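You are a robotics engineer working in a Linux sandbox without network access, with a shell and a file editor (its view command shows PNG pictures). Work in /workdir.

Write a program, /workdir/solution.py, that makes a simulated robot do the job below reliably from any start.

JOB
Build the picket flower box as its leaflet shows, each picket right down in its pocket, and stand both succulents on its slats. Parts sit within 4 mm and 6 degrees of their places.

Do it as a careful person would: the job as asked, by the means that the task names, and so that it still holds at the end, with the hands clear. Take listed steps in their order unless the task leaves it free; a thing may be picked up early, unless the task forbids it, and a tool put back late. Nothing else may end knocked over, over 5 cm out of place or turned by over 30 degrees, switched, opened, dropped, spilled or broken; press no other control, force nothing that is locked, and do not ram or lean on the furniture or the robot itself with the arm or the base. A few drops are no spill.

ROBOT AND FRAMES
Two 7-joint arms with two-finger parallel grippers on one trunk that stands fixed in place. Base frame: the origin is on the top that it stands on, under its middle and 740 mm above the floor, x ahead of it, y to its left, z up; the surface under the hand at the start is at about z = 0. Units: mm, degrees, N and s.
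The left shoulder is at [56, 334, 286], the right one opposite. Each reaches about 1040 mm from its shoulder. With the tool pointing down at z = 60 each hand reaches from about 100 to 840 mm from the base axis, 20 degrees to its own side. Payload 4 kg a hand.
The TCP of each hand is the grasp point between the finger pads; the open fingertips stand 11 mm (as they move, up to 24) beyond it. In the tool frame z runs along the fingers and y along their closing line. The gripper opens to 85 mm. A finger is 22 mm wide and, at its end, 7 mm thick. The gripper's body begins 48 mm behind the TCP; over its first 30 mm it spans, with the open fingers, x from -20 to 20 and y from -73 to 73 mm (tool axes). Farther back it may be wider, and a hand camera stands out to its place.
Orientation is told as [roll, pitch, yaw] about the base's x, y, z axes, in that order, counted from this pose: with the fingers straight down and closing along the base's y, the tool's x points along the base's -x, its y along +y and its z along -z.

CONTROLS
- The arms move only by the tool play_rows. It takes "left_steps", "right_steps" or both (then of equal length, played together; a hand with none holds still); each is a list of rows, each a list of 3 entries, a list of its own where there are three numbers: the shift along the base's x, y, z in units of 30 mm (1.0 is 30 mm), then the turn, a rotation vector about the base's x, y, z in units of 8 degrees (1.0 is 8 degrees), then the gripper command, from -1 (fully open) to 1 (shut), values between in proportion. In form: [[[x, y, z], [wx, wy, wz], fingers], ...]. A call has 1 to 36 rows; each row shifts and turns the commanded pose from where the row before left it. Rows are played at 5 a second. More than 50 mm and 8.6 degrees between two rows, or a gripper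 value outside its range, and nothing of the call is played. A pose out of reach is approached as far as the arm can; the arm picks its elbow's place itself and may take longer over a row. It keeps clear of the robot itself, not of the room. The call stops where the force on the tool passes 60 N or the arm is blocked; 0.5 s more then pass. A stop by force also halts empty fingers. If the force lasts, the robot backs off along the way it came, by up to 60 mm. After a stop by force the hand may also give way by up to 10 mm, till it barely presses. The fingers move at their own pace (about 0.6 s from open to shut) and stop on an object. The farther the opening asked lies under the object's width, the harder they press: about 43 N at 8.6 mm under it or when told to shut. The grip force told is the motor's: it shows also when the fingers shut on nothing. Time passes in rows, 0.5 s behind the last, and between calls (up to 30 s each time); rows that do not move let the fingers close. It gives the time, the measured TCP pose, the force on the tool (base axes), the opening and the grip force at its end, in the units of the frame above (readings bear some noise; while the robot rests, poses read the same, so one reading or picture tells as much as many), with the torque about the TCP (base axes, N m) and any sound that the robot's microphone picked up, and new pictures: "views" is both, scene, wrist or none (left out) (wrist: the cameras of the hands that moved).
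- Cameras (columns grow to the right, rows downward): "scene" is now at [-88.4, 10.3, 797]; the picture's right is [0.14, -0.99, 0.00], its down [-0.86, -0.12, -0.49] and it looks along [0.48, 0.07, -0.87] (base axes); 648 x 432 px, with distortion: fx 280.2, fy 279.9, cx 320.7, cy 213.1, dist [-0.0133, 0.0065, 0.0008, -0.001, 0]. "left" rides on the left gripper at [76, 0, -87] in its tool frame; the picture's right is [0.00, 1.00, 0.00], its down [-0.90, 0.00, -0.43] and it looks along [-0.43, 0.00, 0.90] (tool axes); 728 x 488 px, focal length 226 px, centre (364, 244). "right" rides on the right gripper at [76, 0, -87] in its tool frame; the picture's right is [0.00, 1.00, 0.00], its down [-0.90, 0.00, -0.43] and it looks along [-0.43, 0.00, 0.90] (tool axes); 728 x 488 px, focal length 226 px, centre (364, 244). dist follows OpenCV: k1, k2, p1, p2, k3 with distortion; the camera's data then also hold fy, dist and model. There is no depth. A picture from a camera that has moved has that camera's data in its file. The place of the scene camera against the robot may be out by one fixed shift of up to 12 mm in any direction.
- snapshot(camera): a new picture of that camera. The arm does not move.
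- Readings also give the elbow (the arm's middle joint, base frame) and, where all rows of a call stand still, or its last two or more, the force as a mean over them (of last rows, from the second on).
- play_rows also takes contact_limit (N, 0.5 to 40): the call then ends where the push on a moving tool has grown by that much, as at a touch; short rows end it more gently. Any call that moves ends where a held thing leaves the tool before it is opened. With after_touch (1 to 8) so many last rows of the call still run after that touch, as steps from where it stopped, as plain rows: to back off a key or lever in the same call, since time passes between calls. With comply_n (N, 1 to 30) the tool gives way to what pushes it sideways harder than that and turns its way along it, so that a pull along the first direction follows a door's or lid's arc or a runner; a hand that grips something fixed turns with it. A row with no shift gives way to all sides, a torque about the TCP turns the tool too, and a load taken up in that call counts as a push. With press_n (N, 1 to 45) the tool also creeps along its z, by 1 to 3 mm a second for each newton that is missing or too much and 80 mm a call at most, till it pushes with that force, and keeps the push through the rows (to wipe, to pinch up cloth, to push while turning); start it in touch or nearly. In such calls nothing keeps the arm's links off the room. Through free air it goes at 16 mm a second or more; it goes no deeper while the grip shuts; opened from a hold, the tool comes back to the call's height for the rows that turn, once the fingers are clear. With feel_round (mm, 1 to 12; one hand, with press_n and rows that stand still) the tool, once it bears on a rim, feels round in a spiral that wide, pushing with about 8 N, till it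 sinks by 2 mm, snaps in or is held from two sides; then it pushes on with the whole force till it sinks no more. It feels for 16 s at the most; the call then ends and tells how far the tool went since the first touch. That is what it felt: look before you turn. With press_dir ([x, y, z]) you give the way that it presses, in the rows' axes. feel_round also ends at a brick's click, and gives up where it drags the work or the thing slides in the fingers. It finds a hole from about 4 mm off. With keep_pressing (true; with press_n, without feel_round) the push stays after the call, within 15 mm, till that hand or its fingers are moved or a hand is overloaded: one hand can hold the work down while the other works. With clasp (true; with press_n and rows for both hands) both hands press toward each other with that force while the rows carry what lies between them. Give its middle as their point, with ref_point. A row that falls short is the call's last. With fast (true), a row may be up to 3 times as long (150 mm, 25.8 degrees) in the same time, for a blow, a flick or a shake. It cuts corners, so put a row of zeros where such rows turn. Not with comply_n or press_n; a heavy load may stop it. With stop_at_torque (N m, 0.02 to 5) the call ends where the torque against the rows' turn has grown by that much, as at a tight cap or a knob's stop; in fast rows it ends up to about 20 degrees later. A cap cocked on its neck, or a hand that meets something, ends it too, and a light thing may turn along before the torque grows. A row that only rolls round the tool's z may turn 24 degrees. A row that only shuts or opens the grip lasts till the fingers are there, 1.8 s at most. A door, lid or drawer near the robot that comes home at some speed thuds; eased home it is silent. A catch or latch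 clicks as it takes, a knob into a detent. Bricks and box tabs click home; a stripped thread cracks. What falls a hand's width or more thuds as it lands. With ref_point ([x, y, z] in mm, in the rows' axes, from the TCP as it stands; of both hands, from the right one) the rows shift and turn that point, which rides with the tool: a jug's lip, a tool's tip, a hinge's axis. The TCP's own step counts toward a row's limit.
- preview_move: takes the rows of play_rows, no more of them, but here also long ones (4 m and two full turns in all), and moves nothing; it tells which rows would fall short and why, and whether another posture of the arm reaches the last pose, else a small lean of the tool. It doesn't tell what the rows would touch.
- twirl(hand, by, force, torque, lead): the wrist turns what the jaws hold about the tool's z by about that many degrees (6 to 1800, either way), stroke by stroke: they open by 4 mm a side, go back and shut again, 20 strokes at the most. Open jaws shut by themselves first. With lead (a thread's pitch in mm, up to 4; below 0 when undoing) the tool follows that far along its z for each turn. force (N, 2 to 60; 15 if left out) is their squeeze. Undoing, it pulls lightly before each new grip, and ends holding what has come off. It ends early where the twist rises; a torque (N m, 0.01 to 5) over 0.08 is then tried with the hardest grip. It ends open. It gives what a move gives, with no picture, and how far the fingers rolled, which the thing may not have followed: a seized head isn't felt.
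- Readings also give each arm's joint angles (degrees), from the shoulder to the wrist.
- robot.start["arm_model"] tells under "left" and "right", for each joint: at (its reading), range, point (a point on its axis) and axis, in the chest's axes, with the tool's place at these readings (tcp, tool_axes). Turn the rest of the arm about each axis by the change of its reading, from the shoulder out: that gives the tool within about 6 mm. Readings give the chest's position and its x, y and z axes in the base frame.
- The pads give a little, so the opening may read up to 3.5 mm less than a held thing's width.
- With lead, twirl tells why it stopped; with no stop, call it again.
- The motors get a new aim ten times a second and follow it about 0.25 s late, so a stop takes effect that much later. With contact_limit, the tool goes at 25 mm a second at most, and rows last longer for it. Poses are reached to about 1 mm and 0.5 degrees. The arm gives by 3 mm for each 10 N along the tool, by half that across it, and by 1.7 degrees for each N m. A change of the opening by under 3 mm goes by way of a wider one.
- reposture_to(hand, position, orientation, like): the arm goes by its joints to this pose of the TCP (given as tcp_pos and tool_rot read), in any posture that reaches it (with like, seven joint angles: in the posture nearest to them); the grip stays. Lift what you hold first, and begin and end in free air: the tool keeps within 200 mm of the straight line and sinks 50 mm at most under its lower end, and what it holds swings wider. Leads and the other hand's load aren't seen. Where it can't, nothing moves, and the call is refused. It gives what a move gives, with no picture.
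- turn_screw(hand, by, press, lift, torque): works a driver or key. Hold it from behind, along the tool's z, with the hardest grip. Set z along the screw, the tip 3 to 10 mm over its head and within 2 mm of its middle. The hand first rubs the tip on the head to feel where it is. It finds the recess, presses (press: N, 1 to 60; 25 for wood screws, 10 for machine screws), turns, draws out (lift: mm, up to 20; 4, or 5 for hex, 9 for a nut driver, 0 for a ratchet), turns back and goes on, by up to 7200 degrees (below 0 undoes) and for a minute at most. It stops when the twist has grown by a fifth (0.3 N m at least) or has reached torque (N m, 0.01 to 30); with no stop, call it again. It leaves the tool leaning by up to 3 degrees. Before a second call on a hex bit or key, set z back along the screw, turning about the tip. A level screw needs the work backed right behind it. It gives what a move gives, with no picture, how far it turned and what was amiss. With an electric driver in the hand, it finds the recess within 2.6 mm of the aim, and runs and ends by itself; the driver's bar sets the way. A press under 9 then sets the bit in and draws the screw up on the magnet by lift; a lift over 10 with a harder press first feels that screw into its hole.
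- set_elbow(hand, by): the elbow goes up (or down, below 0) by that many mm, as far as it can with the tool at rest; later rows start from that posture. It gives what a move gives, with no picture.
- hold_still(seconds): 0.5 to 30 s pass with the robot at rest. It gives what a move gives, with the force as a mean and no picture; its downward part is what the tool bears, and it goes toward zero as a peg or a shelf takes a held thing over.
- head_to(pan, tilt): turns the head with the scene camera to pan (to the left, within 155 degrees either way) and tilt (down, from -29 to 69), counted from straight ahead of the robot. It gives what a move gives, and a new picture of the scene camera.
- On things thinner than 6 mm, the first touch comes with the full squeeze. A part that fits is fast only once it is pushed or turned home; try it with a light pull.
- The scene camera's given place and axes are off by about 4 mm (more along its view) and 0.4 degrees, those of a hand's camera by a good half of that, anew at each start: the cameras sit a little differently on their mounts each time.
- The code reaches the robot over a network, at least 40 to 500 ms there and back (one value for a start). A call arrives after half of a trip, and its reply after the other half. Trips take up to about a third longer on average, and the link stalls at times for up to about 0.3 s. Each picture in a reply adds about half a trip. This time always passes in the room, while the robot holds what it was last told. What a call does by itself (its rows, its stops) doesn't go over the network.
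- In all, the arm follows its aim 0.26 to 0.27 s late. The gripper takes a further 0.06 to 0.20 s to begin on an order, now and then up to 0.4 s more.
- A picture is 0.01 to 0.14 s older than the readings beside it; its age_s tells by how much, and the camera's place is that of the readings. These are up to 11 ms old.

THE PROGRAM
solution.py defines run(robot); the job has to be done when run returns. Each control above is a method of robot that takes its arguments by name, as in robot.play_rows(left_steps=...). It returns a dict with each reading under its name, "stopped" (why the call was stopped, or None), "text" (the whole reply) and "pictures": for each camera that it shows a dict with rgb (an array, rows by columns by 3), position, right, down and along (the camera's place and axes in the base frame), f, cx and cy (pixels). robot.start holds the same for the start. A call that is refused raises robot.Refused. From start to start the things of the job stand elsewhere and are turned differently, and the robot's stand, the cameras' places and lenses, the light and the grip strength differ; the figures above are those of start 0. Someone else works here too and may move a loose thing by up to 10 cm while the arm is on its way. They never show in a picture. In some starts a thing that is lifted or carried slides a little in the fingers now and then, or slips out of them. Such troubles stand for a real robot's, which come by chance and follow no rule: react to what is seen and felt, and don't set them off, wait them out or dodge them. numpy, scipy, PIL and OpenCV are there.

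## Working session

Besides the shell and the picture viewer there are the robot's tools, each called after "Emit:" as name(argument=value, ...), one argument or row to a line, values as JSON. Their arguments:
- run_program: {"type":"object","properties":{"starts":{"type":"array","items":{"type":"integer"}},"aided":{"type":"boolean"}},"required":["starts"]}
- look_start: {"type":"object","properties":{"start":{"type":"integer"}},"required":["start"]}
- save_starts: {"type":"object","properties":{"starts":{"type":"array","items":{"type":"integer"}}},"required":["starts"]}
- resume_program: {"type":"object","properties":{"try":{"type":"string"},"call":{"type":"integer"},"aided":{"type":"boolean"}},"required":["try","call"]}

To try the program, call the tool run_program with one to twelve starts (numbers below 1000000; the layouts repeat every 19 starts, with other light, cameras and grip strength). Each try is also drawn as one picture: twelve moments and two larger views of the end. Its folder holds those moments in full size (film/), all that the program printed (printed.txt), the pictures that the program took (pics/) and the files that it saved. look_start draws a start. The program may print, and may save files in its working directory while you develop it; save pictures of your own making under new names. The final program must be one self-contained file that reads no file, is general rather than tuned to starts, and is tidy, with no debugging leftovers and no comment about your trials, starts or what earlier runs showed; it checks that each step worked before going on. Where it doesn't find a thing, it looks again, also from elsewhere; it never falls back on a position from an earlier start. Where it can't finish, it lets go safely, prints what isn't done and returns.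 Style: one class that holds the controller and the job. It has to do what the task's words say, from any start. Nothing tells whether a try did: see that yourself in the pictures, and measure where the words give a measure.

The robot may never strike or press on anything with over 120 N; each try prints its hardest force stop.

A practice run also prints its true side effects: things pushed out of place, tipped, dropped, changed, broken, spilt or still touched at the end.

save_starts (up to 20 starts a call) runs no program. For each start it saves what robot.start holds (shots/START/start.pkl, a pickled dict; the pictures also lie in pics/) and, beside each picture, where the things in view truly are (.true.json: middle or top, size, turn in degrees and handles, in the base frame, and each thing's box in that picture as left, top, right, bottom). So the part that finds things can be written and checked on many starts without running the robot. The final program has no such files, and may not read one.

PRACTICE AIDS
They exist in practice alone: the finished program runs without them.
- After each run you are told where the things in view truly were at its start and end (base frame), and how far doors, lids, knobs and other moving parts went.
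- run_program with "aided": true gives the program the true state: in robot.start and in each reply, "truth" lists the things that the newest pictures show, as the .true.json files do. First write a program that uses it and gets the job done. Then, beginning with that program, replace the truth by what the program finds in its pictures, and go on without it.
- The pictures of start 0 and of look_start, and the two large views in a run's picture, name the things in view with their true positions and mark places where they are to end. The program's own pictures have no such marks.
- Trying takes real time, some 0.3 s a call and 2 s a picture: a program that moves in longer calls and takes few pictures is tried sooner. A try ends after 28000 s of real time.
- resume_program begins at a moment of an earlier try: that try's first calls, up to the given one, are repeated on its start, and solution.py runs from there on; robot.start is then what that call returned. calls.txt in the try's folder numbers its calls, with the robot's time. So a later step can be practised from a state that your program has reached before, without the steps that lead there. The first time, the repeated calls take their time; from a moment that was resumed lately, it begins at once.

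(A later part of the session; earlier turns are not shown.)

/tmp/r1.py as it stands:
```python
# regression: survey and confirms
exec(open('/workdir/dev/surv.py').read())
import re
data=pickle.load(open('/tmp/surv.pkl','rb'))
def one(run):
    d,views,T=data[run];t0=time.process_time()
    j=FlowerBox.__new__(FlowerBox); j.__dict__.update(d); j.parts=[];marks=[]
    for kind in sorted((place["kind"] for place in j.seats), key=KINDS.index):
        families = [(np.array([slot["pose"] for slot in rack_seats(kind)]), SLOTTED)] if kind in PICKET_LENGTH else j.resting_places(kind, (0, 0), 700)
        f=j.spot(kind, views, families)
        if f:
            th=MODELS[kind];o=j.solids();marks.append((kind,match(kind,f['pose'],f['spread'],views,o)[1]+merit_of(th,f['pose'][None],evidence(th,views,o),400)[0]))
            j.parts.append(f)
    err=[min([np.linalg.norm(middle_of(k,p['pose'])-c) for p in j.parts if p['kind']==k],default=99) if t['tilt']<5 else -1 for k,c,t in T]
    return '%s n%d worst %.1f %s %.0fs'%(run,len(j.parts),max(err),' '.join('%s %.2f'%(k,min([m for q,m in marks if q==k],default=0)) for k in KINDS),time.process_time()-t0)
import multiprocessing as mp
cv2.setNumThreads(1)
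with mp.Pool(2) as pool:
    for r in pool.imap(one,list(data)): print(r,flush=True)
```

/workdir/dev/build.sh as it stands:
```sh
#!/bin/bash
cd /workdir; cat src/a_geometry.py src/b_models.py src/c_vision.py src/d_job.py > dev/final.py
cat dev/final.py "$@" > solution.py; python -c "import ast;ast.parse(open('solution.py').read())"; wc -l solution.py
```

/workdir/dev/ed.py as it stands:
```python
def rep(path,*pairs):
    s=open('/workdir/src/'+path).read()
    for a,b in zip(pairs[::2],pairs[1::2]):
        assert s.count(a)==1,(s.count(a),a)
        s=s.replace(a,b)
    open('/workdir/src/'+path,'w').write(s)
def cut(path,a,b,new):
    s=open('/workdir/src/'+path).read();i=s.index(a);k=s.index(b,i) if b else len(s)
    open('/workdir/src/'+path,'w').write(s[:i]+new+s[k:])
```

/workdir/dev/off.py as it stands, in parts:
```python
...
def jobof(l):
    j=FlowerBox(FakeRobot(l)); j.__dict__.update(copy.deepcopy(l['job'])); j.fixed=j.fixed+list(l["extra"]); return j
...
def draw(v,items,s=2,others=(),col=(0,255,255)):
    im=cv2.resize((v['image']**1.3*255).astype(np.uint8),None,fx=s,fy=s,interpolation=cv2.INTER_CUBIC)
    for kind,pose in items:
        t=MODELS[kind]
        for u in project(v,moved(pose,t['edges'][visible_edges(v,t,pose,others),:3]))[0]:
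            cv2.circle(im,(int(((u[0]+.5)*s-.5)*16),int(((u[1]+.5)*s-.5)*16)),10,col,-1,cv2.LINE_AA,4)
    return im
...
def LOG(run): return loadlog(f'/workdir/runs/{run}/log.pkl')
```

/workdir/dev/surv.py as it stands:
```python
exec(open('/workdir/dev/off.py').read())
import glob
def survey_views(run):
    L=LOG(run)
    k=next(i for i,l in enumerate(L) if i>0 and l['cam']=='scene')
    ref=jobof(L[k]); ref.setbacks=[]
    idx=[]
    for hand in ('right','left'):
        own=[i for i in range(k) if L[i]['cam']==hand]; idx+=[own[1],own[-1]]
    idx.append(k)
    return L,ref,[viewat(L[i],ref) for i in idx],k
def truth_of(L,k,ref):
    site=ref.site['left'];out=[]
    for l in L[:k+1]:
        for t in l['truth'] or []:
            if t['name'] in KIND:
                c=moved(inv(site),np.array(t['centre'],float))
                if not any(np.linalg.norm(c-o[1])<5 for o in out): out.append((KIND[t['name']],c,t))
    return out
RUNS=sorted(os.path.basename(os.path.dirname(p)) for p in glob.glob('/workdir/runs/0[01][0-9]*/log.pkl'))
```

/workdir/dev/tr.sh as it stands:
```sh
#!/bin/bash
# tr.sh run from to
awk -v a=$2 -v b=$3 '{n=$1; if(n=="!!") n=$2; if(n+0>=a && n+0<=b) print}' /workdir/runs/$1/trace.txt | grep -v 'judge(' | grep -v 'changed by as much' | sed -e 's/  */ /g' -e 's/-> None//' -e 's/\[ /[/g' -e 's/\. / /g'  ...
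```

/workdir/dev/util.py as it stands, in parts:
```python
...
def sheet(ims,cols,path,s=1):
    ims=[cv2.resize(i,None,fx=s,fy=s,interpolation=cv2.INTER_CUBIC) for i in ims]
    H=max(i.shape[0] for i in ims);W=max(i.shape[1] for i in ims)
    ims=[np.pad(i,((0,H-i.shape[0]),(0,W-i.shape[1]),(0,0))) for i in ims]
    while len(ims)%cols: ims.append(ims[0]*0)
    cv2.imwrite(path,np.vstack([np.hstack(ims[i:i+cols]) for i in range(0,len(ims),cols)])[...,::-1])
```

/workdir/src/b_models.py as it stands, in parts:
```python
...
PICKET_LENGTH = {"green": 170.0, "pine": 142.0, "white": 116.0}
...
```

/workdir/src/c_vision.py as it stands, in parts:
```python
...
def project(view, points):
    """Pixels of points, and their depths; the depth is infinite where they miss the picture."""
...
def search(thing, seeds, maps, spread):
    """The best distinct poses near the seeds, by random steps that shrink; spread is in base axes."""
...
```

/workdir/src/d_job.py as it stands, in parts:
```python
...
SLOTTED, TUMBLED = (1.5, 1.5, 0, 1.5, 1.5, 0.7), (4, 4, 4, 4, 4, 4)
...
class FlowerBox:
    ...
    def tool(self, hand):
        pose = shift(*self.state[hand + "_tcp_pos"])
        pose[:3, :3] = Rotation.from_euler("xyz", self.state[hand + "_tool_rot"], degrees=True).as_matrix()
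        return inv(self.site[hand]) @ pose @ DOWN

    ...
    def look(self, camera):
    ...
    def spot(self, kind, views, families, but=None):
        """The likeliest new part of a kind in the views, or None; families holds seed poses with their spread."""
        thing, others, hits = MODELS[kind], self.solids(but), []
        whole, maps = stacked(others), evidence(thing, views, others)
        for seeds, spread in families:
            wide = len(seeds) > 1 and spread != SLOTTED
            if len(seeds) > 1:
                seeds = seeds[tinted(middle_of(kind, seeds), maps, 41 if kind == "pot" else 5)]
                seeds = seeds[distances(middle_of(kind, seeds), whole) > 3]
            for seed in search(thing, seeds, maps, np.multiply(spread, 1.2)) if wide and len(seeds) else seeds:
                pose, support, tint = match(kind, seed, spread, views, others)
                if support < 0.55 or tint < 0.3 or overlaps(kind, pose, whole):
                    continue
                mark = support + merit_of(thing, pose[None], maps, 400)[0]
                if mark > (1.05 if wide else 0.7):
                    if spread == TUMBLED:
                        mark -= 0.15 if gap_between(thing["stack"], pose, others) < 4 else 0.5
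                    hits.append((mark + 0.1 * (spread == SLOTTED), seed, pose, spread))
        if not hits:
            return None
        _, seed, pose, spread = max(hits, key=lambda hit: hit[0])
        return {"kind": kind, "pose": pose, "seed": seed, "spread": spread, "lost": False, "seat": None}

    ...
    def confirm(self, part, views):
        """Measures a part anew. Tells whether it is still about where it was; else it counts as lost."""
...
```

```bash
cd /workdir && python - <<'E'
exec(open('/workdir/dev/ed.py').read())
rep('d_job.py','if mark > (1.05 if wide else 0.7):','if mark > (0.6 if not wide else 1.05 if kind in PICKET_LENGTH else 0.8):')
E
sed -i 's/for r in pool.imap(one,list(data))/for r in pool.imap(one,sys.argv[1:] or list(data))/' /tmp/r1.py
cat > /tmp/r2.py <<'E'
# regression: confirms
exec(open('/workdir/dev/surv.py').read())
import re
def one(run):
    L=LOG(run);out=[];n=0;t0=time.process_time()
    for t in open(f'/workdir/runs/{run}/trace.txt'):
        m=re.search(r'confirm\(<(\w+) \[([^\]]*)\].*view(\d+)\]\) -> (\w+) <\w+ \[([^\]]*)\]',t)
        if not m: continue
        l=L[int(m.group(3))];j=jobof(l);a=np.array(m.group(2).split(),float)[:3];b=np.array(m.group(5).split(),float)[:3]
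        part=min([p for p in j.parts if p['kind']==m.group(1)],key=lambda p:np.linalg.norm(p['pose'][:3,3]-a))
        if part['spread']==SLOTTED and n%3: n+=1;continue
        ok=j.confirm(part,[j.look(l['cam'])]);n+=1
        d=np.linalg.norm(part['pose'][:3,3]-b)
        if str(ok)!=m.group(4) or d>2.5: out.append('%s v%s was %s now %s d%.0f'%(m.group(1),m.group(3),m.group(4),ok,d))
    return run,n,out,round(time.process_time()-t0)
import multiprocessing as mp
cv2.setNumThreads(1)
with mp.Pool(2) as pool:
    for r in pool.imap(one,[r for r in RUNS if r[:3] in('011','012')]+['013_start37']): print(r,flush=True)
E
export OMP_NUM_THREADS=1 OPENBLAS_NUM_THREADS=1; python /tmp/r1.py 008_start0 009_start5 012_start6 012_start10 012_start9 009_start2; python /tmp/r2.py
```

```text
008_start0 n14 worst 1.1 green 0.96 pine 0.97 white 0.88 slat 1.08 pot 1.04 59s
009_start5 n14 worst 1.9 green 0.97 pine 0.92 white 0.91 slat 1.23 pot 1.00 61s
012_start6 n14 worst 1.7 green 1.02 pine 1.01 white 0.94 slat 1.22 pot 1.01 63s
012_start10 n14 worst 1.5 green 0.75 pine 0.93 white 0.90 slat 1.02 pot 1.13 61s
012_start9 n14 worst 2.5 green 0.84 pine 0.83 white 0.89 slat 1.01 pot 1.02 66s
009_start2 n14 worst 1.9 green 0.76 pine 0.91 white 0.81 slat 1.11 pot 1.12 70s
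('011_start12', 16, [], 16)
('011_start16', 16, [], 16)
('011_start18', 2, [], 3)
('011_start4', 16, [], 11)
('011_start6', 14, [], 10)
('011_start7', 16, ['pot v49 was False now False d4'], 15)
('012_start10', 14, [], 10)
('012_start11', 14, [], 10)
('012_start13', 14, [], 9)
('012_start15', 15, [], 10)
('012_start18', 13, ['white v45 was False now False d148', 'white v48 was False now False d80'], 11)
('012_start6', 14, [], 9)
('012_start8', 17, [], 14)
('012_start9', 14, [], 10)
('013_start37', 5, [], 1)
```

```bash
cd /workdir && ls runs/013_start37; dev/build.sh dev/tail.py
```

```text
calls.txt
film
film.png
log.pkl
pics
printed.txt
solution.py
trace.txt
1784 solution.py
```

Emit:
run_program(
  starts=[33,56,26,31,35,19,39,21],
)

```text
start 33: the program ran to its end; ended at 1131 s after 473 calls; force stops 0; side effects: none; picture: runs/014_start33/film.png
truly, at the start (base frame, mm): pot slat middle [330.0, 295.0, 19.0], turned 0.0 degrees; potted succulent middle [162.0, -227.0, 27.0], turned -136.0 degrees; pot slat middle [330.0, 235.0, 19.0], turned 0.0 degrees; potted succulent middle [390.0, -365.0, 48.0], turned -10.0 degrees; tall green picket middle [476.0, 155.0, 97.0], turned -90.0 degrees; tall green picket middle [476.0, -255.0, 97.0], turned -90.0 degrees; bare pine picket middle [418.0, 155.0, 83.0], turned -90.0 degrees; bare pine picket middle [418.0, -255.0, 83.0], turned -90.0 degrees; bare pine picket middle [302.0, 155.0, 83.0], turned -90.0 degrees; bare pine picket middle [360.0, -255.0, 83.0], turned -90.0 degrees; short white picket middle [244.0, 155.0, 70.0], turned -90.0 degrees; short white picket middle [360.0, 155.0, 70.0], turned -90.0 degrees; short white picket middle [244.0, -255.0, 70.0], turned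 -90.0 degrees; short white picket middle [302.0, -255.0, 70.0], turned -90.0 degrees; flower box leaflet middle [651.0, -17.0, 133.0], turned -88.0 degrees; flower box frame middle [315.0, -50.0, 43.0], turned -90.0 degrees
truly, at the end (base frame, mm): pot slat middle [293.0, -50.0, 73.0], turned -90.0 degrees; potted succulent middle [316.0, -90.0, 116.0], turned -17.0 degrees; pot slat middle [339.0, -50.0, 73.0], turned 90.0 degrees; potted succulent middle [316.0, -11.0, 116.0], turned 110.0 degrees; tall green picket middle [385.0, -50.0, 107.0], turned -90.0 degrees; tall green picket middle [246.0, -50.0, 107.0], turned 90.0 degrees; bare pine picket middle [385.0, 9.0, 93.0], turned -90.0 degrees; bare pine picket middle [385.0, -108.0, 93.0], turned 90.0 degrees; bare pine picket middle [247.0, 8.0, 93.0], turned 90.0 degrees; bare pine picket middle [247.0, -108.0, 93.0], turned 90.0 degrees; short white picket middle [345.0, 48.0, 80.0], turned -180.0 degrees; short white picket middle [287.0, 48.0, 80.0], turned 180.0 degrees; short white picket middle [287.0, -148.0, 80.0], turned 0.0 degrees; short white picket middle [345.0, -148.0, 80.0], turned 0.0 degrees
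 406 detour(<pot [-123.5 -195.8 19.6 -97.4 27.8 118.1] L>, seat(pot [ 0. -40. 80.])) -> move(left <pot [-123.5 -195.8 19.6 -97.4 2
 427 detour(<pot [-170.7 43.8 19.6 -60.6 61.4 73.6] L>, seat(pot [ 0. -40. 80.])) -> move(right <pot [-170.7 43.8 19.6 -60.6 61.4 
calls 473 clock 1131.1 probes 18

start 56: the program ran to its end; ended at 1336 s after 511 calls; force stops 0; side effects: none; picture: runs/014_start56/film.png
truly, at the start (base frame, mm): pot slat middle [330.0, 345.0, 19.0], turned 0.0 degrees; potted succulent middle [146.0, -369.0, 26.0], turned -136.0 degrees; pot slat middle [330.0, 285.0, 19.0], turned 0.0 degrees; potted succulent middle [401.0, -286.0, 48.0], turned -25.0 degrees; tall green picket middle [476.0, 205.0, 97.0], turned -90.0 degrees; tall green picket middle [476.0, -205.0, 97.0], turned -90.0 degrees; bare pine picket middle [418.0, 205.0, 83.0], turned -90.0 degrees; bare pine picket middle [418.0, -205.0, 83.0], turned -90.0 degrees; bare pine picket middle [302.0, 205.0, 83.0], turned -90.0 degrees; bare pine picket middle [360.0, -205.0, 83.0], turned -90.0 degrees; short white picket middle [244.0, 205.0, 70.0], turned -90.0 degrees; short white picket middle [360.0, 205.0, 70.0], turned -90.0 degrees; short white picket middle [244.0, -205.0, 70.0], turned -90.0 degrees; short white picket middle [302.0, -205.0, 70.0], turned -90.0 degrees; flower box frame middle [315.0, 0.0, 43.0], turned -90.0 degrees; picket board middle [360.0, 0.0, 19.0], turned -90.0 degrees
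truly, at the end (base frame, mm): pot slat middle [293.0, -1.0, 73.0], turned -90.0 degrees; potted succulent middle [317.0, -41.0, 116.0], turned -35.0 degrees; pot slat middle [339.0, 0.0, 73.0], turned 90.0 degrees; potted succulent middle [315.0, 41.0, 116.0], turned -25.0 degrees; tall green picket middle [384.0, 0.0, 107.0], turned 90.0 degrees; tall green picket middle [247.0, 0.0, 107.0], turned -90.0 degrees; bare pine picket middle [384.0, 59.0, 93.0], turned 90.0 degrees; bare pine picket middle [247.0, -58.0, 93.0], turned -90.0 degrees; bare pine picket middle [247.0, 57.0, 93.0], turned -90.0 degrees; bare pine picket middle [384.0, -59.0, 93.0], turned -90.0 degrees; short white picket middle [287.0, -99.0, 80.0], turned 180.0 degrees; short white picket middle [287.0, 98.0, 80.0], turned 0.0 degrees; short white picket middle [346.0, 98.0, 80.0], turned 0.0 degrees; short white picket middle [344.0, -98.0, 80.0], turned 0.0 degrees
 352 hunt(<white [ 0. -300. 0. 0. 0. 0.] None LOST>) -> None <white [ -13. -204.4 12. -0.4 -0.1 90.3] S> cpu32
 415 detour(<pot [-134.2 -370.1 19.6 -113.6 1.8 137.8] L>, seat(pot [ 0. -40. 80.])) -> move(right <pot [-134.2 -370.1 19.6 -113.6
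 433 detour(<pot [-121.3 -515.3 19.6 -60.8 61.3 73.8] L>, seat(pot [ 0. -40. 80.])) -> move(left <pot [-121.3 -515.3 19.6 -60.8 61
 464 pick(move(right <pot [-120.9 -438.1 0. 0. 0. 0. ] R> cost 104 grip [ 26. -0. 45. 151.2 -62.6 -40.5] open 74/66 to [ -0. -40. 
 470 hunt(<pot [-215.5 -465.4 0. 0. 0. 0. ] R LOST>) -> None <pot [-215.8 -465.6 0. 0. 0. 0. ] R> cpu27
calls 511 clock 1335.4 probes 19

start 26: the program ran to its end; ended at 1168 s after 439 calls; force stops 0; side effects: none; picture: runs/014_start26/film.png
truly, at the start (base frame, mm): pot slat middle [330.0, 295.0, 19.0], turned 0.0 degrees; potted succulent middle [241.0, -341.0, 48.0], turned -129.0 degrees; pot slat middle [330.0, 235.0, 19.0], turned 0.0 degrees; potted succulent middle [431.0, -468.0, 26.0], turned -162.0 degrees; tall green picket middle [476.0, 155.0, 97.0], turned -90.0 degrees; tall green picket middle [476.0, -255.0, 97.0], turned -90.0 degrees; bare pine picket middle [418.0, 155.0, 83.0], turned -90.0 degrees; bare pine picket middle [418.0, -255.0, 83.0], turned -90.0 degrees; bare pine picket middle [302.0, 155.0, 83.0], turned -90.0 degrees; bare pine picket middle [360.0, -255.0, 83.0], turned -90.0 degrees; short white picket middle [244.0, 155.0, 70.0], turned -90.0 degrees; short white picket middle [360.0, 155.0, 70.0], turned -90.0 degrees; short white picket middle [244.0, -255.0, 70.0], turned -90.0 degrees; short white picket middle [302.0, -255.0, 70.0], turned -90.0 degrees; flower box frame middle [315.0, -50.0, 43.0], turned -90.0 degrees; picket board middle [360.0, -50.0, 19.0], turned -90.0 degrees
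truly, at the end (base frame, mm): pot slat middle [292.0, -51.0, 73.0], turned -90.0 degrees; potted succulent middle [315.0, -12.0, 116.0], turned -159.0 degrees; pot slat middle [339.0, -49.0, 73.0], turned 90.0 degrees; potted succulent middle [316.0, -89.0, 116.0], turned -63.0 degrees; tall green picket middle [383.0, -51.0, 107.0], turned 90.0 degrees; tall green picket middle [246.0, -51.0, 107.0], turned 90.0 degrees; bare pine picket middle [384.0, 9.0, 93.0], turned -90.0 degrees; bare pine picket middle [247.0, -109.0, 93.0], turned -90.0 degrees; bare pine picket middle [247.0, 8.0, 93.0], turned -90.0 degrees; bare pine picket middle [384.0, -108.0, 93.0], turned -90.0 degrees; short white picket middle [345.0, 47.0, 80.0], turned -180.0 degrees; short white picket middle [286.0, 47.0, 80.0], turned 0.0 degrees; short white picket middle [286.0, -149.0, 80.0], turned 0.0 degrees; short white picket middle [344.0, -149.0, 80.0], turned 0.0 degrees

calls 439 clock 1166.9 probes 16

start 31: the program ran to its end; ended at 1543 s after 584 calls; force stops 0; side effects: none; picture: runs/014_start31/film.png
truly, at the start (base frame, mm): pot slat middle [330.0, 245.0, 19.0], turned 0.0 degrees; potted succulent middle [141.0, -395.0, 26.0], turned 87.0 degrees; pot slat middle [330.0, 185.0, 19.0], turned 0.0 degrees; potted succulent middle [367.0, -378.0, 48.0], turned -178.0 degrees; tall green picket middle [476.0, 105.0, 97.0], turned -90.0 degrees; tall green picket middle [476.0, -305.0, 97.0], turned -90.0 degrees; bare pine picket middle [418.0, 105.0, 83.0], turned -90.0 degrees; bare pine picket middle [418.0, -305.0, 83.0], turned -90.0 degrees; bare pine picket middle [302.0, 105.0, 83.0], turned -90.0 degrees; bare pine picket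 middle [360.0, -305.0, 83.0], turned -90.0 degrees; short white picket middle [244.0, 105.0, 70.0], turned -90.0 degrees; short white picket middle [360.0, 105.0, 70.0], turned -90.0 degrees; short white picket middle [244.0, -305.0, 70.0], turned -90.0 degrees; short white picket middle [302.0, -305.0, 70.0], turned -90.0 degrees; flower box leaflet middle [639.0, -71.0, 133.0], turned -92.0 degrees; flower box frame middle [315.0, -100.0, 43.0], turned -90.0 degrees
truly, at the end (base frame, mm): pot slat middle [338.0, -100.0, 73.0], turned 90.0 degrees; potted succulent middle [316.0, -141.0, 116.0], turned 56.0 degrees; pot slat middle [292.0, -101.0, 73.0], turned -90.0 degrees; potted succulent middle [316.0, -62.0, 116.0], turned -178.0 degrees; tall green picket middle [246.0, -100.0, 107.0], turned 90.0 degrees; tall green picket middle [383.0, -100.0, 107.0], turned -90.0 degrees; bare pine picket middle [247.0, -41.0, 93.0], turned 90.0 degrees; bare pine picket middle [384.0, -158.0, 93.0], turned 90.0 degrees; bare pine picket middle [383.0, -42.0, 93.0], turned -90.0 degrees; bare pine picket middle [246.0, -158.0, 93.0], turned 90.0 degrees; short white picket middle [285.0, -2.0, 80.0], turned -180.0 degrees; short white picket middle [345.0, -1.0, 80.0], turned 0.0 degrees; short white picket middle [286.0, -199.0, 80.0], turned 0.0 degrees; short white picket middle [345.0, -199.0, 80.0], turned 0.0 degrees
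47 pick RAISED the part slipped out of the fingers
 49 hunt(<slat [ 14.7 283.9 26.5 -0.1 0. -0.3] L LOST>) -> None <slat [ 14.4 285.4 12.1 7.6 -0.1 -0.4] T> cpu15
 64 detour(<slat [ 14.4 285.4 12.1 7.6 -0.1 -0.4] T>, seat(slat [23. 0. 66.])) -> None 
 90 detour(<slat [ 14.4 285.4 12.1 7.6 -0.1 -0.4] T>, seat(slat [-23. 0. 66.])) -> None 
 90 detour(<slat [ 14.4 285.4 12.1 7.6 -0.1 -0.4] T>, seat(slat [-23. 0. 66.])) -> None 
 90 drag(<slat [ 14.4 285.4 12.1 7.6 -0.1 -0.4] T>) -> None <slat [ 14.4 285.4 12.1 7.6 -0.1 -0.4] T LOST>
 95 hunt(<slat [ 14.4 285.4 12.1 7.6 -0.1 -0.4] T LOST>) -> None <slat [ 34.6 293.7 12.2 -7.7 0.2 0.2] T> cpu12
 108 detour(<slat [ 34.6 293.7 12.2 -7.7 0.2 0.2] T>, seat(slat [-23. 0. 66.])) -> None 
 108 detour(<slat [ 34.6 293.7 12.2 -7.7 0.2 0.2] T>, seat(slat [-23. 0. 66.])) -> None 
 108 drag(<slat [ 34.6 293.7 12.2 -7.7 0.2 0.2] T>) -> None <slat [ 34.6 293.7 12.2 -7.7 0.2 0.2] T LOST>
 113 hunt(<slat [ 34.6 293.7 12.2 -7.7 0.2 0.2] T LOST>) -> None <slat [ 56.7 291. 14. 0.3 -34.3 -176.5] T> cpu13
 126 detour(<slat [ 56.7 291. 14. 0.3 -34.3 -176.5] T>, seat(slat [-23. 0. 66.])) -> None 
 126 detour(<slat [ 56.7 291. 14. 0.3 -34.3 -176.5] T>, seat(slat [-23. 0. 66.])) -> None 
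 126 drag(<slat [ 56.7 291. 14. 0.3 -34.3 -176.5] T>) -> None <slat [ 56.7 291. 14. 0.3 -34.3 -176.5] T LOST>
calls 584 clock 1542.3 probes 16

start 35: the program ran to its end; ended at 307 s after 120 calls; force stops 0; side effects: none; picture: runs/014_start35/film.png
truly, at the start (base frame, mm): pot slat middle [330.0, 395.0, 19.0], turned 0.0 degrees; potted succulent middle [150.0, -277.0, 26.0], turned 93.0 degrees; pot slat middle [330.0, 335.0, 19.0], turned 0.0 degrees; potted succulent middle [377.0, -367.0, 26.0], turned -4.0 degrees; tall green picket middle [476.0, 255.0, 97.0], turned -90.0 degrees; tall green picket middle [476.0, -155.0, 97.0], turned -90.0 degrees; bare pine picket middle [418.0, 255.0, 83.0], turned -90.0 degrees; bare pine picket middle [418.0, -155.0, 83.0], turned -90.0 degrees; bare pine picket middle [302.0, 255.0, 83.0], turned -90.0 degrees; bare pine picket middle [360.0, -155.0, 83.0], turned -90.0 degrees; short white picket middle [244.0, 255.0, 70.0], turned -90.0 degrees; short white picket middle [360.0, 255.0, 70.0], turned -90.0 degrees; short white picket middle [244.0, -155.0, 70.0], turned -90.0 degrees; short white picket middle [302.0, -155.0, 70.0], turned -90.0 degrees; flower box leaflet middle [647.0, 18.0, 133.0], turned -90.0 degrees; flower box frame middle [315.0, 50.0, 43.0], turned -90.0 degrees
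truly, at the end (base frame, mm): pot slat middle [339.0, 50.0, 73.0], turned -90.0 degrees; potted succulent middle [150.0, -277.0, 26.0], turned 93.0 degrees; pot slat middle [291.0, 50.0, 77.0], turned -90.0 degrees; potted succulent middle [377.0, -367.0, 26.0], turned -4.0 degrees; tall green picket middle [476.0, 255.0, 97.0], turned -90.0 degrees; tall green picket middle [476.0, -155.0, 97.0], turned -90.0 degrees; bare pine picket middle [418.0, 255.0, 83.0], turned -90.0 degrees; bare pine picket middle [418.0, -155.0, 83.0], turned -90.0 degrees; bare pine picket middle [302.0, 255.0, 83.0], turned -90.0 degrees; bare pine picket middle [360.0, -155.0, 83.0], turned -90.0 degrees; short white picket middle [244.0, 255.0, 70.0], turned -90.0 degrees; short white picket middle [360.0, 255.0, 70.0], turned -90.0 degrees; short white picket middle [244.0, -155.0, 70.0], turned -90.0 degrees; short white picket middle [302.0, -155.0, 70.0], turned -90.0 degrees
Stopped early: a slat could not be put in its place
Not done: the slat at x -23, y 0 of the frame
Not done: the green picket at x 69, y 0 of the frame
Not done: the green picket at x -69, y 0 of the frame
Not done: the pine picket at x 69, y -59 of the frame
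Not done: the pine picket at x -69, y -59 of the frame
Not done: the pine picket at x 69, y 59 of the frame
Not done: the pine picket at x -69, y 59 of the frame
Not done: the white picket at x -29, y 98 of the frame
Not done: the white picket at x 29, y 98 of the frame
Not done: the white picket at x -29, y -98 of the frame
Not done: the white picket at x 29, y -98 of the frame
Not done: the succulent at x 0, y 40 of the frame
Not done: the succulent at x 0, y -40 of the frame
 98 is_seated(<slat [-23. -0. 66. 0. -0. -90.] S seated>, [view16]) -> False 
 101 is_seated(<slat [-23. -0. 66. 0. -0. -90.] S seated>, [view17]) -> False 
 104 is_seated(<slat [-23. -0. 66. 0. -0. -90.] S seated>, [view18]) -> False 
 104 hunt(<slat [-23. -0. 66. 0. -0. -90.] S LOST>) -> None <slat [-21.7 -0.4 70.7 13.2 -13.8 -89.4] T> cpu14
 116 detour(<slat [-21.7 -0.4 70.7 13.2 -13.8 -89.4] T>, seat(slat [-23. 0. 66.])) -> None 
116 drag RAISED the slat can't be reached
 116 detour(<slat [-21.7 -0.4 70.7 13.2 -13.8 -89.4] T>, seat(slat [-23. 0. 66.])) -> None 
116 drag RAISED the slat can't be reached
 116 detour(<slat [-21.7 -0.4 70.7 13.2 -13.8 -89.4] T>, seat(slat [-23. 0. 66.])) -> None 
116 drag RAISED the slat can't be reached
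 116 detour(<slat [-21.7 -0.4 70.7 13.2 -13.8 -89.4] T>, seat(slat [-23. 0. 66.])) -> None 
116 drag RAISED the slat can't be reached
 116 detour(<slat [-21.7 -0.4 70.7 13.2 -13.8 -89.4] T>, seat(slat [-23. 0. 66.])) -> None 
116 drag RAISED the slat can't be reached
calls 120 clock 307.0 probes 3

start 19: the program ran to its end; ended at 956 s after 389 calls; force stops 0; side effects: none; picture: runs/014_start19/film.png
truly, at the start (base frame, mm): pot slat middle [280.0, 445.0, 19.0], turned 0.0 degrees; potted succulent middle [205.0, -272.0, 48.0], turned 17.0 degrees; pot slat middle [280.0, 385.0, 19.0], turned 0.0 degrees; potted succulent middle [343.0, -273.0, 48.0], turned 2.0 degrees; tall green picket middle [426.0, 305.0, 97.0], turned -90.0 degrees; tall green picket middle [426.0, -105.0, 97.0], turned -90.0 degrees; bare pine picket middle [368.0, 305.0, 83.0], turned -90.0 degrees; bare pine picket middle [368.0, -105.0, 83.0], turned -90.0 degrees; bare pine picket middle [252.0, 305.0, 83.0], turned -90.0 degrees; bare pine picket middle [310.0, -105.0, 83.0], turned -90.0 degrees; short white picket middle [194.0, 305.0, 70.0], turned -90.0 degrees; short white picket middle [310.0, 305.0, 70.0], turned -90.0 degrees; short white picket middle [194.0, -105.0, 70.0], turned -90.0 degrees; short white picket middle [252.0, -105.0, 70.0], turned -90.0 degrees; flower box leaflet middle [580.0, 100.0, 133.0], turned -90.0 degrees; flower box frame middle [265.0, 100.0, 43.0], turned -90.0 degrees
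truly, at the end (base frame, mm): pot slat middle [288.0, 100.0, 73.0], turned -90.0 degrees; potted succulent middle [266.0, 61.0, 116.0], turned 2.0 degrees; pot slat middle [242.0, 102.0, 73.0], turned -90.0 degrees; potted succulent middle [266.0, 140.0, 116.0], turned 123.0 degrees; tall green picket middle [333.0, 101.0, 107.0], turned 90.0 degrees; tall green picket middle [197.0, 101.0, 107.0], turned -90.0 degrees; bare pine picket middle [334.0, 160.0, 93.0], turned 90.0 degrees; bare pine picket middle [197.0, 42.0, 93.0], turned -90.0 degrees; bare pine picket middle [197.0, 160.0, 93.0], turned -90.0 degrees; bare pine picket middle [334.0, 42.0, 93.0], turned -90.0 degrees; short white picket middle [295.0, 2.0, 80.0], turned 180.0 degrees; short white picket middle [236.0, 2.0, 80.0], turned 0.0 degrees; short white picket middle [295.0, 199.0, 80.0], turned 0.0 degrees; short white picket middle [237.0, 199.0, 80.0], turned 0.0 degrees
 82 is_seated(<slat [-23. -0. 66. 0. -0. -90.] S seated>, [view15]) -> False 
calls 389 clock 955.7 probes 14

start 39: the program ran to its end; ended at 1164 s after 442 calls; force stops 0; side effects: none; picture: runs/014_start39/film.png
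truly, at the start (base frame, mm): pot slat middle [280.0, 245.0, 19.0], turned 0.0 degrees; potted succulent middle [179.0, -412.0, 48.0], turned -71.0 degrees; pot slat middle [280.0, 185.0, 19.0], turned 0.0 degrees; potted succulent middle [392.0, -430.0, 48.0], turned 34.0 degrees; tall green picket middle [426.0, 105.0, 97.0], turned -90.0 degrees; tall green picket middle [426.0, -305.0, 97.0], turned -90.0 degrees; bare pine picket middle [368.0, 105.0, 83.0], turned -90.0 degrees; bare pine picket middle [368.0, -305.0, 83.0], turned -90.0 degrees; bare pine picket middle [252.0, 105.0, 83.0], turned -90.0 degrees; bare pine picket middle [310.0, -305.0, 83.0], turned -90.0 degrees; short white picket middle [194.0, 105.0, 70.0], turned -90.0 degrees; short white picket middle [310.0, 105.0, 70.0], turned -90.0 degrees; short white picket middle [194.0, -305.0, 70.0], turned -90.0 degrees; short white picket middle [252.0, -305.0, 70.0], turned -90.0 degrees; flower box leaflet middle [594.0, -97.0, 133.0], turned -90.0 degrees; flower box frame middle [265.0, -100.0, 43.0], turned -90.0 degrees
truly, at the end (base frame, mm): pot slat middle [242.0, -100.0, 73.0], turned -90.0 degrees; potted succulent middle [268.0, -142.0, 116.0], turned -41.0 degrees; pot slat middle [289.0, -100.0, 73.0], turned 90.0 degrees; potted succulent middle [265.0, -62.0, 116.0], turned 152.0 degrees; tall green picket middle [197.0, -101.0, 107.0], turned 90.0 degrees; tall green picket middle [334.0, -100.0, 107.0], turned -90.0 degrees; bare pine picket middle [196.0, -160.0, 93.0], turned -90.0 degrees; bare pine picket middle [334.0, -160.0, 93.0], turned 90.0 degrees; bare pine picket middle [334.0, -43.0, 93.0], turned -90.0 degrees; bare pine picket middle [197.0, -42.0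, 93.0], turned 90.0 degrees; short white picket middle [295.0, -3.0, 80.0], turned -180.0 degrees; short white picket middle [237.0, -3.0, 80.0], turned -180.0 degrees; short white picket middle [236.0, -199.0, 80.0], turned 180.0 degrees; short white picket middle [295.0, -200.0, 80.0], turned 0.0 degrees
 380 pick(move(right <pot [ 126.8 -330.5 12. 0. 0. 0. ] R> cost 43 grip [ 0. -0. 52. -180. -0. -0.] open 74/74 to [ 0. 40. 80. 0. 
 385 hunt(<pot [ 52. -307.1 12. 0. 0. 0. ] R LOST>) -> None <pot [ 51.7 -307.9 12. 0. 0. 0. ] R> cpu32
calls 442 clock 1163.7 probes 14

start 21: the program ran to its end; ended at 1080 s after 413 calls; force stops 0; side effects: none; picture: runs/014_start21/film.png
truly, at the start (base frame, mm): pot slat middle [330.0, 245.0, 19.0], turned 0.0 degrees; potted succulent middle [258.0, -467.0, 48.0], turned 148.0 degrees; pot slat middle [314.0, 166.0, 19.0], turned -178.0 degrees; potted succulent middle [451.0, -401.0, 48.0], turned 167.0 degrees; tall green picket middle [476.0, 105.0, 97.0], turned -90.0 degrees; tall green picket middle [476.0, -305.0, 97.0], turned -90.0 degrees; bare pine picket middle [418.0, 105.0, 83.0], turned -90.0 degrees; bare pine picket middle [418.0, -305.0, 83.0], turned -90.0 degrees; bare pine picket middle [302.0, 105.0, 83.0], turned -90.0 degrees; bare pine picket middle [360.0, -305.0, 83.0], turned -90.0 degrees; short white picket middle [244.0, 105.0, 70.0], turned -90.0 degrees; short white picket middle [360.0, 105.0, 70.0], turned -90.0 degrees; short white picket middle [244.0, -305.0, 70.0], turned -90.0 degrees; short white picket middle [302.0, -305.0, 70.0], turned -90.0 degrees; flower box leaflet middle [641.0, -135.0, 133.0], turned -92.0 degrees; flower box frame middle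 [315.0, -100.0, 43.0], turned -90.0 degrees
truly, at the end (base frame, mm): pot slat middle [339.0, -99.0, 73.0], turned 90.0 degrees; potted succulent middle [315.0, -142.0, 116.0], turned -152.0 degrees; pot slat middle [291.0, -101.0, 73.0], turned -90.0 degrees; potted succulent middle [315.0, -61.0, 116.0], turned 167.0 degrees; tall green picket middle [246.0, -100.0, 107.0], turned -90.0 degrees; tall green picket middle [384.0, -101.0, 107.0], turned 90.0 degrees; bare pine picket middle [247.0, -41.0, 93.0], turned -90.0 degrees; bare pine picket middle [383.0, -159.0, 93.0], turned 90.0 degrees; bare pine picket middle [384.0, -41.0, 93.0], turned -90.0 degrees; bare pine picket middle [246.0, -158.0, 93.0], turned -90.0 degrees; short white picket middle [287.0, -3.0, 80.0], turned 180.0 degrees; short white picket middle [344.0, -2.0, 80.0], turned -180.0 degrees; short white picket middle [344.0, -198.0, 80.0], turned 0.0 degrees; short white picket middle [286.0, -199.0, 80.0], turned -180.0 degrees
 61 detour(<slat [ -0.7 265. 12. 0. 0. 2.3] L>, seat(slat [-23. 0. 66.])) -> None 
 61 drag(<slat [ -0.7 265. 12. 0. 0. 2.3] L>) -> None <slat [ -0.7 265. 12. 0. 0. 2.3] L LOST>
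 66 hunt(<slat [ -0.7 265. 12. 0. 0. 2.3] L LOST>) -> None <slat [ 0.8 288.8 12. 0. 0. 2.3] L> cpu14
calls 413 clock 1079.1 probes 14
```

```bash
cd /workdir; dev/tr.sh 014_start35 62 105 210 | grep -v 'spot(' | grep -v 'travel('
```

```text
 62 track_frame(view12)  [315.8 50.2 0 0 0 -0.1]
 62 is_seated(<slat [23 0 66 0 0 -90] S seated>, [view12]) -> True 
62 fill(seat(slat [-23 0 66])) RAISED a slat could not be put in its place
 62 pick(move(left <slat [14.5 284.6 12 0 0 0.2] L> cost 133 grip [-60 0 26.4 -180 0 0 ] open 46/37 to [-23 0 66 0 0 -90])) -> True gap 28.0
 65 confirm(<slat [14.5 284.6 12 0 0 0.2] L>, [view13]) -> True <slat [13.3 284.9 12 0 0 0 ] L>
 69 put(left, seat(slat [-23 0 66]), [-23 0 66 0 0 -90]) -> True 
 69 plain_ground(left, [-23 0 98 0 0 -90]) -> [-23 15 98 0 0 -90] 
 72 track_load(left, view14)  [-60.9 -0.4 26 180 -0.3 -0.1]
 72 track_frame(view14)  [315.9 50.3 0 0 0 -0.1]
 72 lay_in(left, seat(slat [-23 0 66]), [-23 0 66 0 0 -90], 0) -> False [-60.9 -0.4 26 180 -0.3 0 ]
 73 sink( -13, 1.50, 10) -> 0.00 off [1.1 -0.4] F [-0.1, 1.1, 0.4] T [-0.04, 0.0, -0.02]
 80 sink( -5, 1.20, 6) -> 8.10 off [0.4 -0.3] F [-1.6, 0.8, 0.8] T [-0.05, -0.02, -0.03]
 81 plain_ground(left, [-23 0 98 0 0 -90]) -> [-23 15 98 0 0 -90] 
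 84 track_load(left, view15)  [-61 -0.4 26.1 180 -0.2 0.1]
 84 track_frame(view15)  [315.9 50.4 0 0 0 -0.2]
 84 lay_in(left, seat(slat [-23 0 66]), [-23 0 66 0 0 -90], 1) -> True [-61 -0.4 26.2 180 -0.2 0.2]
 85 sink( -13, 1.50, 10) -> 0.12 off [1.2 1 ] F [-0.9, 1.1, 1.2] T [-0.03, 0.04, 0.0]
 92 sink( -5, 1.20, 6) -> 1.33 off [0.1 0.4] F [-0.4, -0.9, 0.8] T [-0.02, 0.01, 0.0]
 93 release(left, 37.00)  
 95 inspect([<slat [-23 0 66 0 0 -90] S seated>], left)  
 98 track_frame(view16)  [316 50.2 0 0 0 -0.1]
 98 is_seated(<slat [-23 0 66 0 0 -90] S seated>, [view16]) -> False 
 101 track_frame(view17)  [315.8 50.1 0 0 0 -0.2]
 101 is_seated(<slat [-23 0 66 0 0 -90] S seated>, [view17]) -> False 
 104 track_frame(view18)  [316 50.1 0 0 0 -0.1]
 104 is_seated(<slat [-23 0 66 0 0 -90] S seated>, [view18]) -> False 
 104 hunt(<slat [-23 0 66 0 0 -90] S LOST>)  <slat [-21.7 -0.4 70.7 13.2 -13.8 -89.4] T> cpu14
```

```bash
cd /workdir && cat dev/held.py; cat > /tmp/v1.py <<'E'
exec(open('/workdir/dev/off.py').read())
L=LOG('014_start35');ims=[]
for i in (14,15,16,19,20,21):
    l=L[i];j=jobof(l);v=j.look(l['cam']);print(i,l['call'],l['cam'],bool(j.held))
    c=project(v,np.array([-23,0,70.]) if i>14 else j.tool(l['cam'])[:3,3])[0]*2.5
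    im=draw(v,[],2.5);im=np.pad(im,((300,300),(300,300),(0,0)));x,y=int(c[0])+300,int(c[1])+300
    ims.append(im[y-240:y+240,x-250:x+250])
sheet(ims,3,'/tmp/a.png')
E
python /tmp/v1.py
```

```text
exec(open('/workdir/dev/off.py').read())
# held.py RUN idx... : in-hand estimate against the truth, and crops
L=LOG(sys.argv[1]);ims=[]
for i in map(int,sys.argv[2:]):
    l=L[i];j=jobof(l)
    if not j.held: continue
    v=j.look(l['cam']);tool=j.tool(l['cam']);k=j.held['kind'];site=j.site[l['cam']]
    before=j.in_hand.copy()
    j.track_load(l['cam'],v)
    c=[t for t in l['truth'] if KIND.get(t['name'])==k];m=middle_of(k,site@tool@before);t=min(c,key=lambda t:np.linalg.norm(t['centre']-m))
    R=(site@tool)[:3,:3]
    print(i,l['call'],k,six(before),six(j.in_hand),'err(tool) before',(m-t['centre'])@R,'after',(middle_of(k,site@tool@j.in_hand)-t['centre'])@R,{a:b for a,b in t.items() if a not in('name','centre','box')})
    ims.append(draw(v,[(k,tool@j.in_hand)],2.2)[200:950,610:990])
sheet(ims,len(ims),'/tmp/s.png')
14 72 left True
15 84 left True
16 98 left False
19 107 left False
20 110 left False
21 113 left False
```

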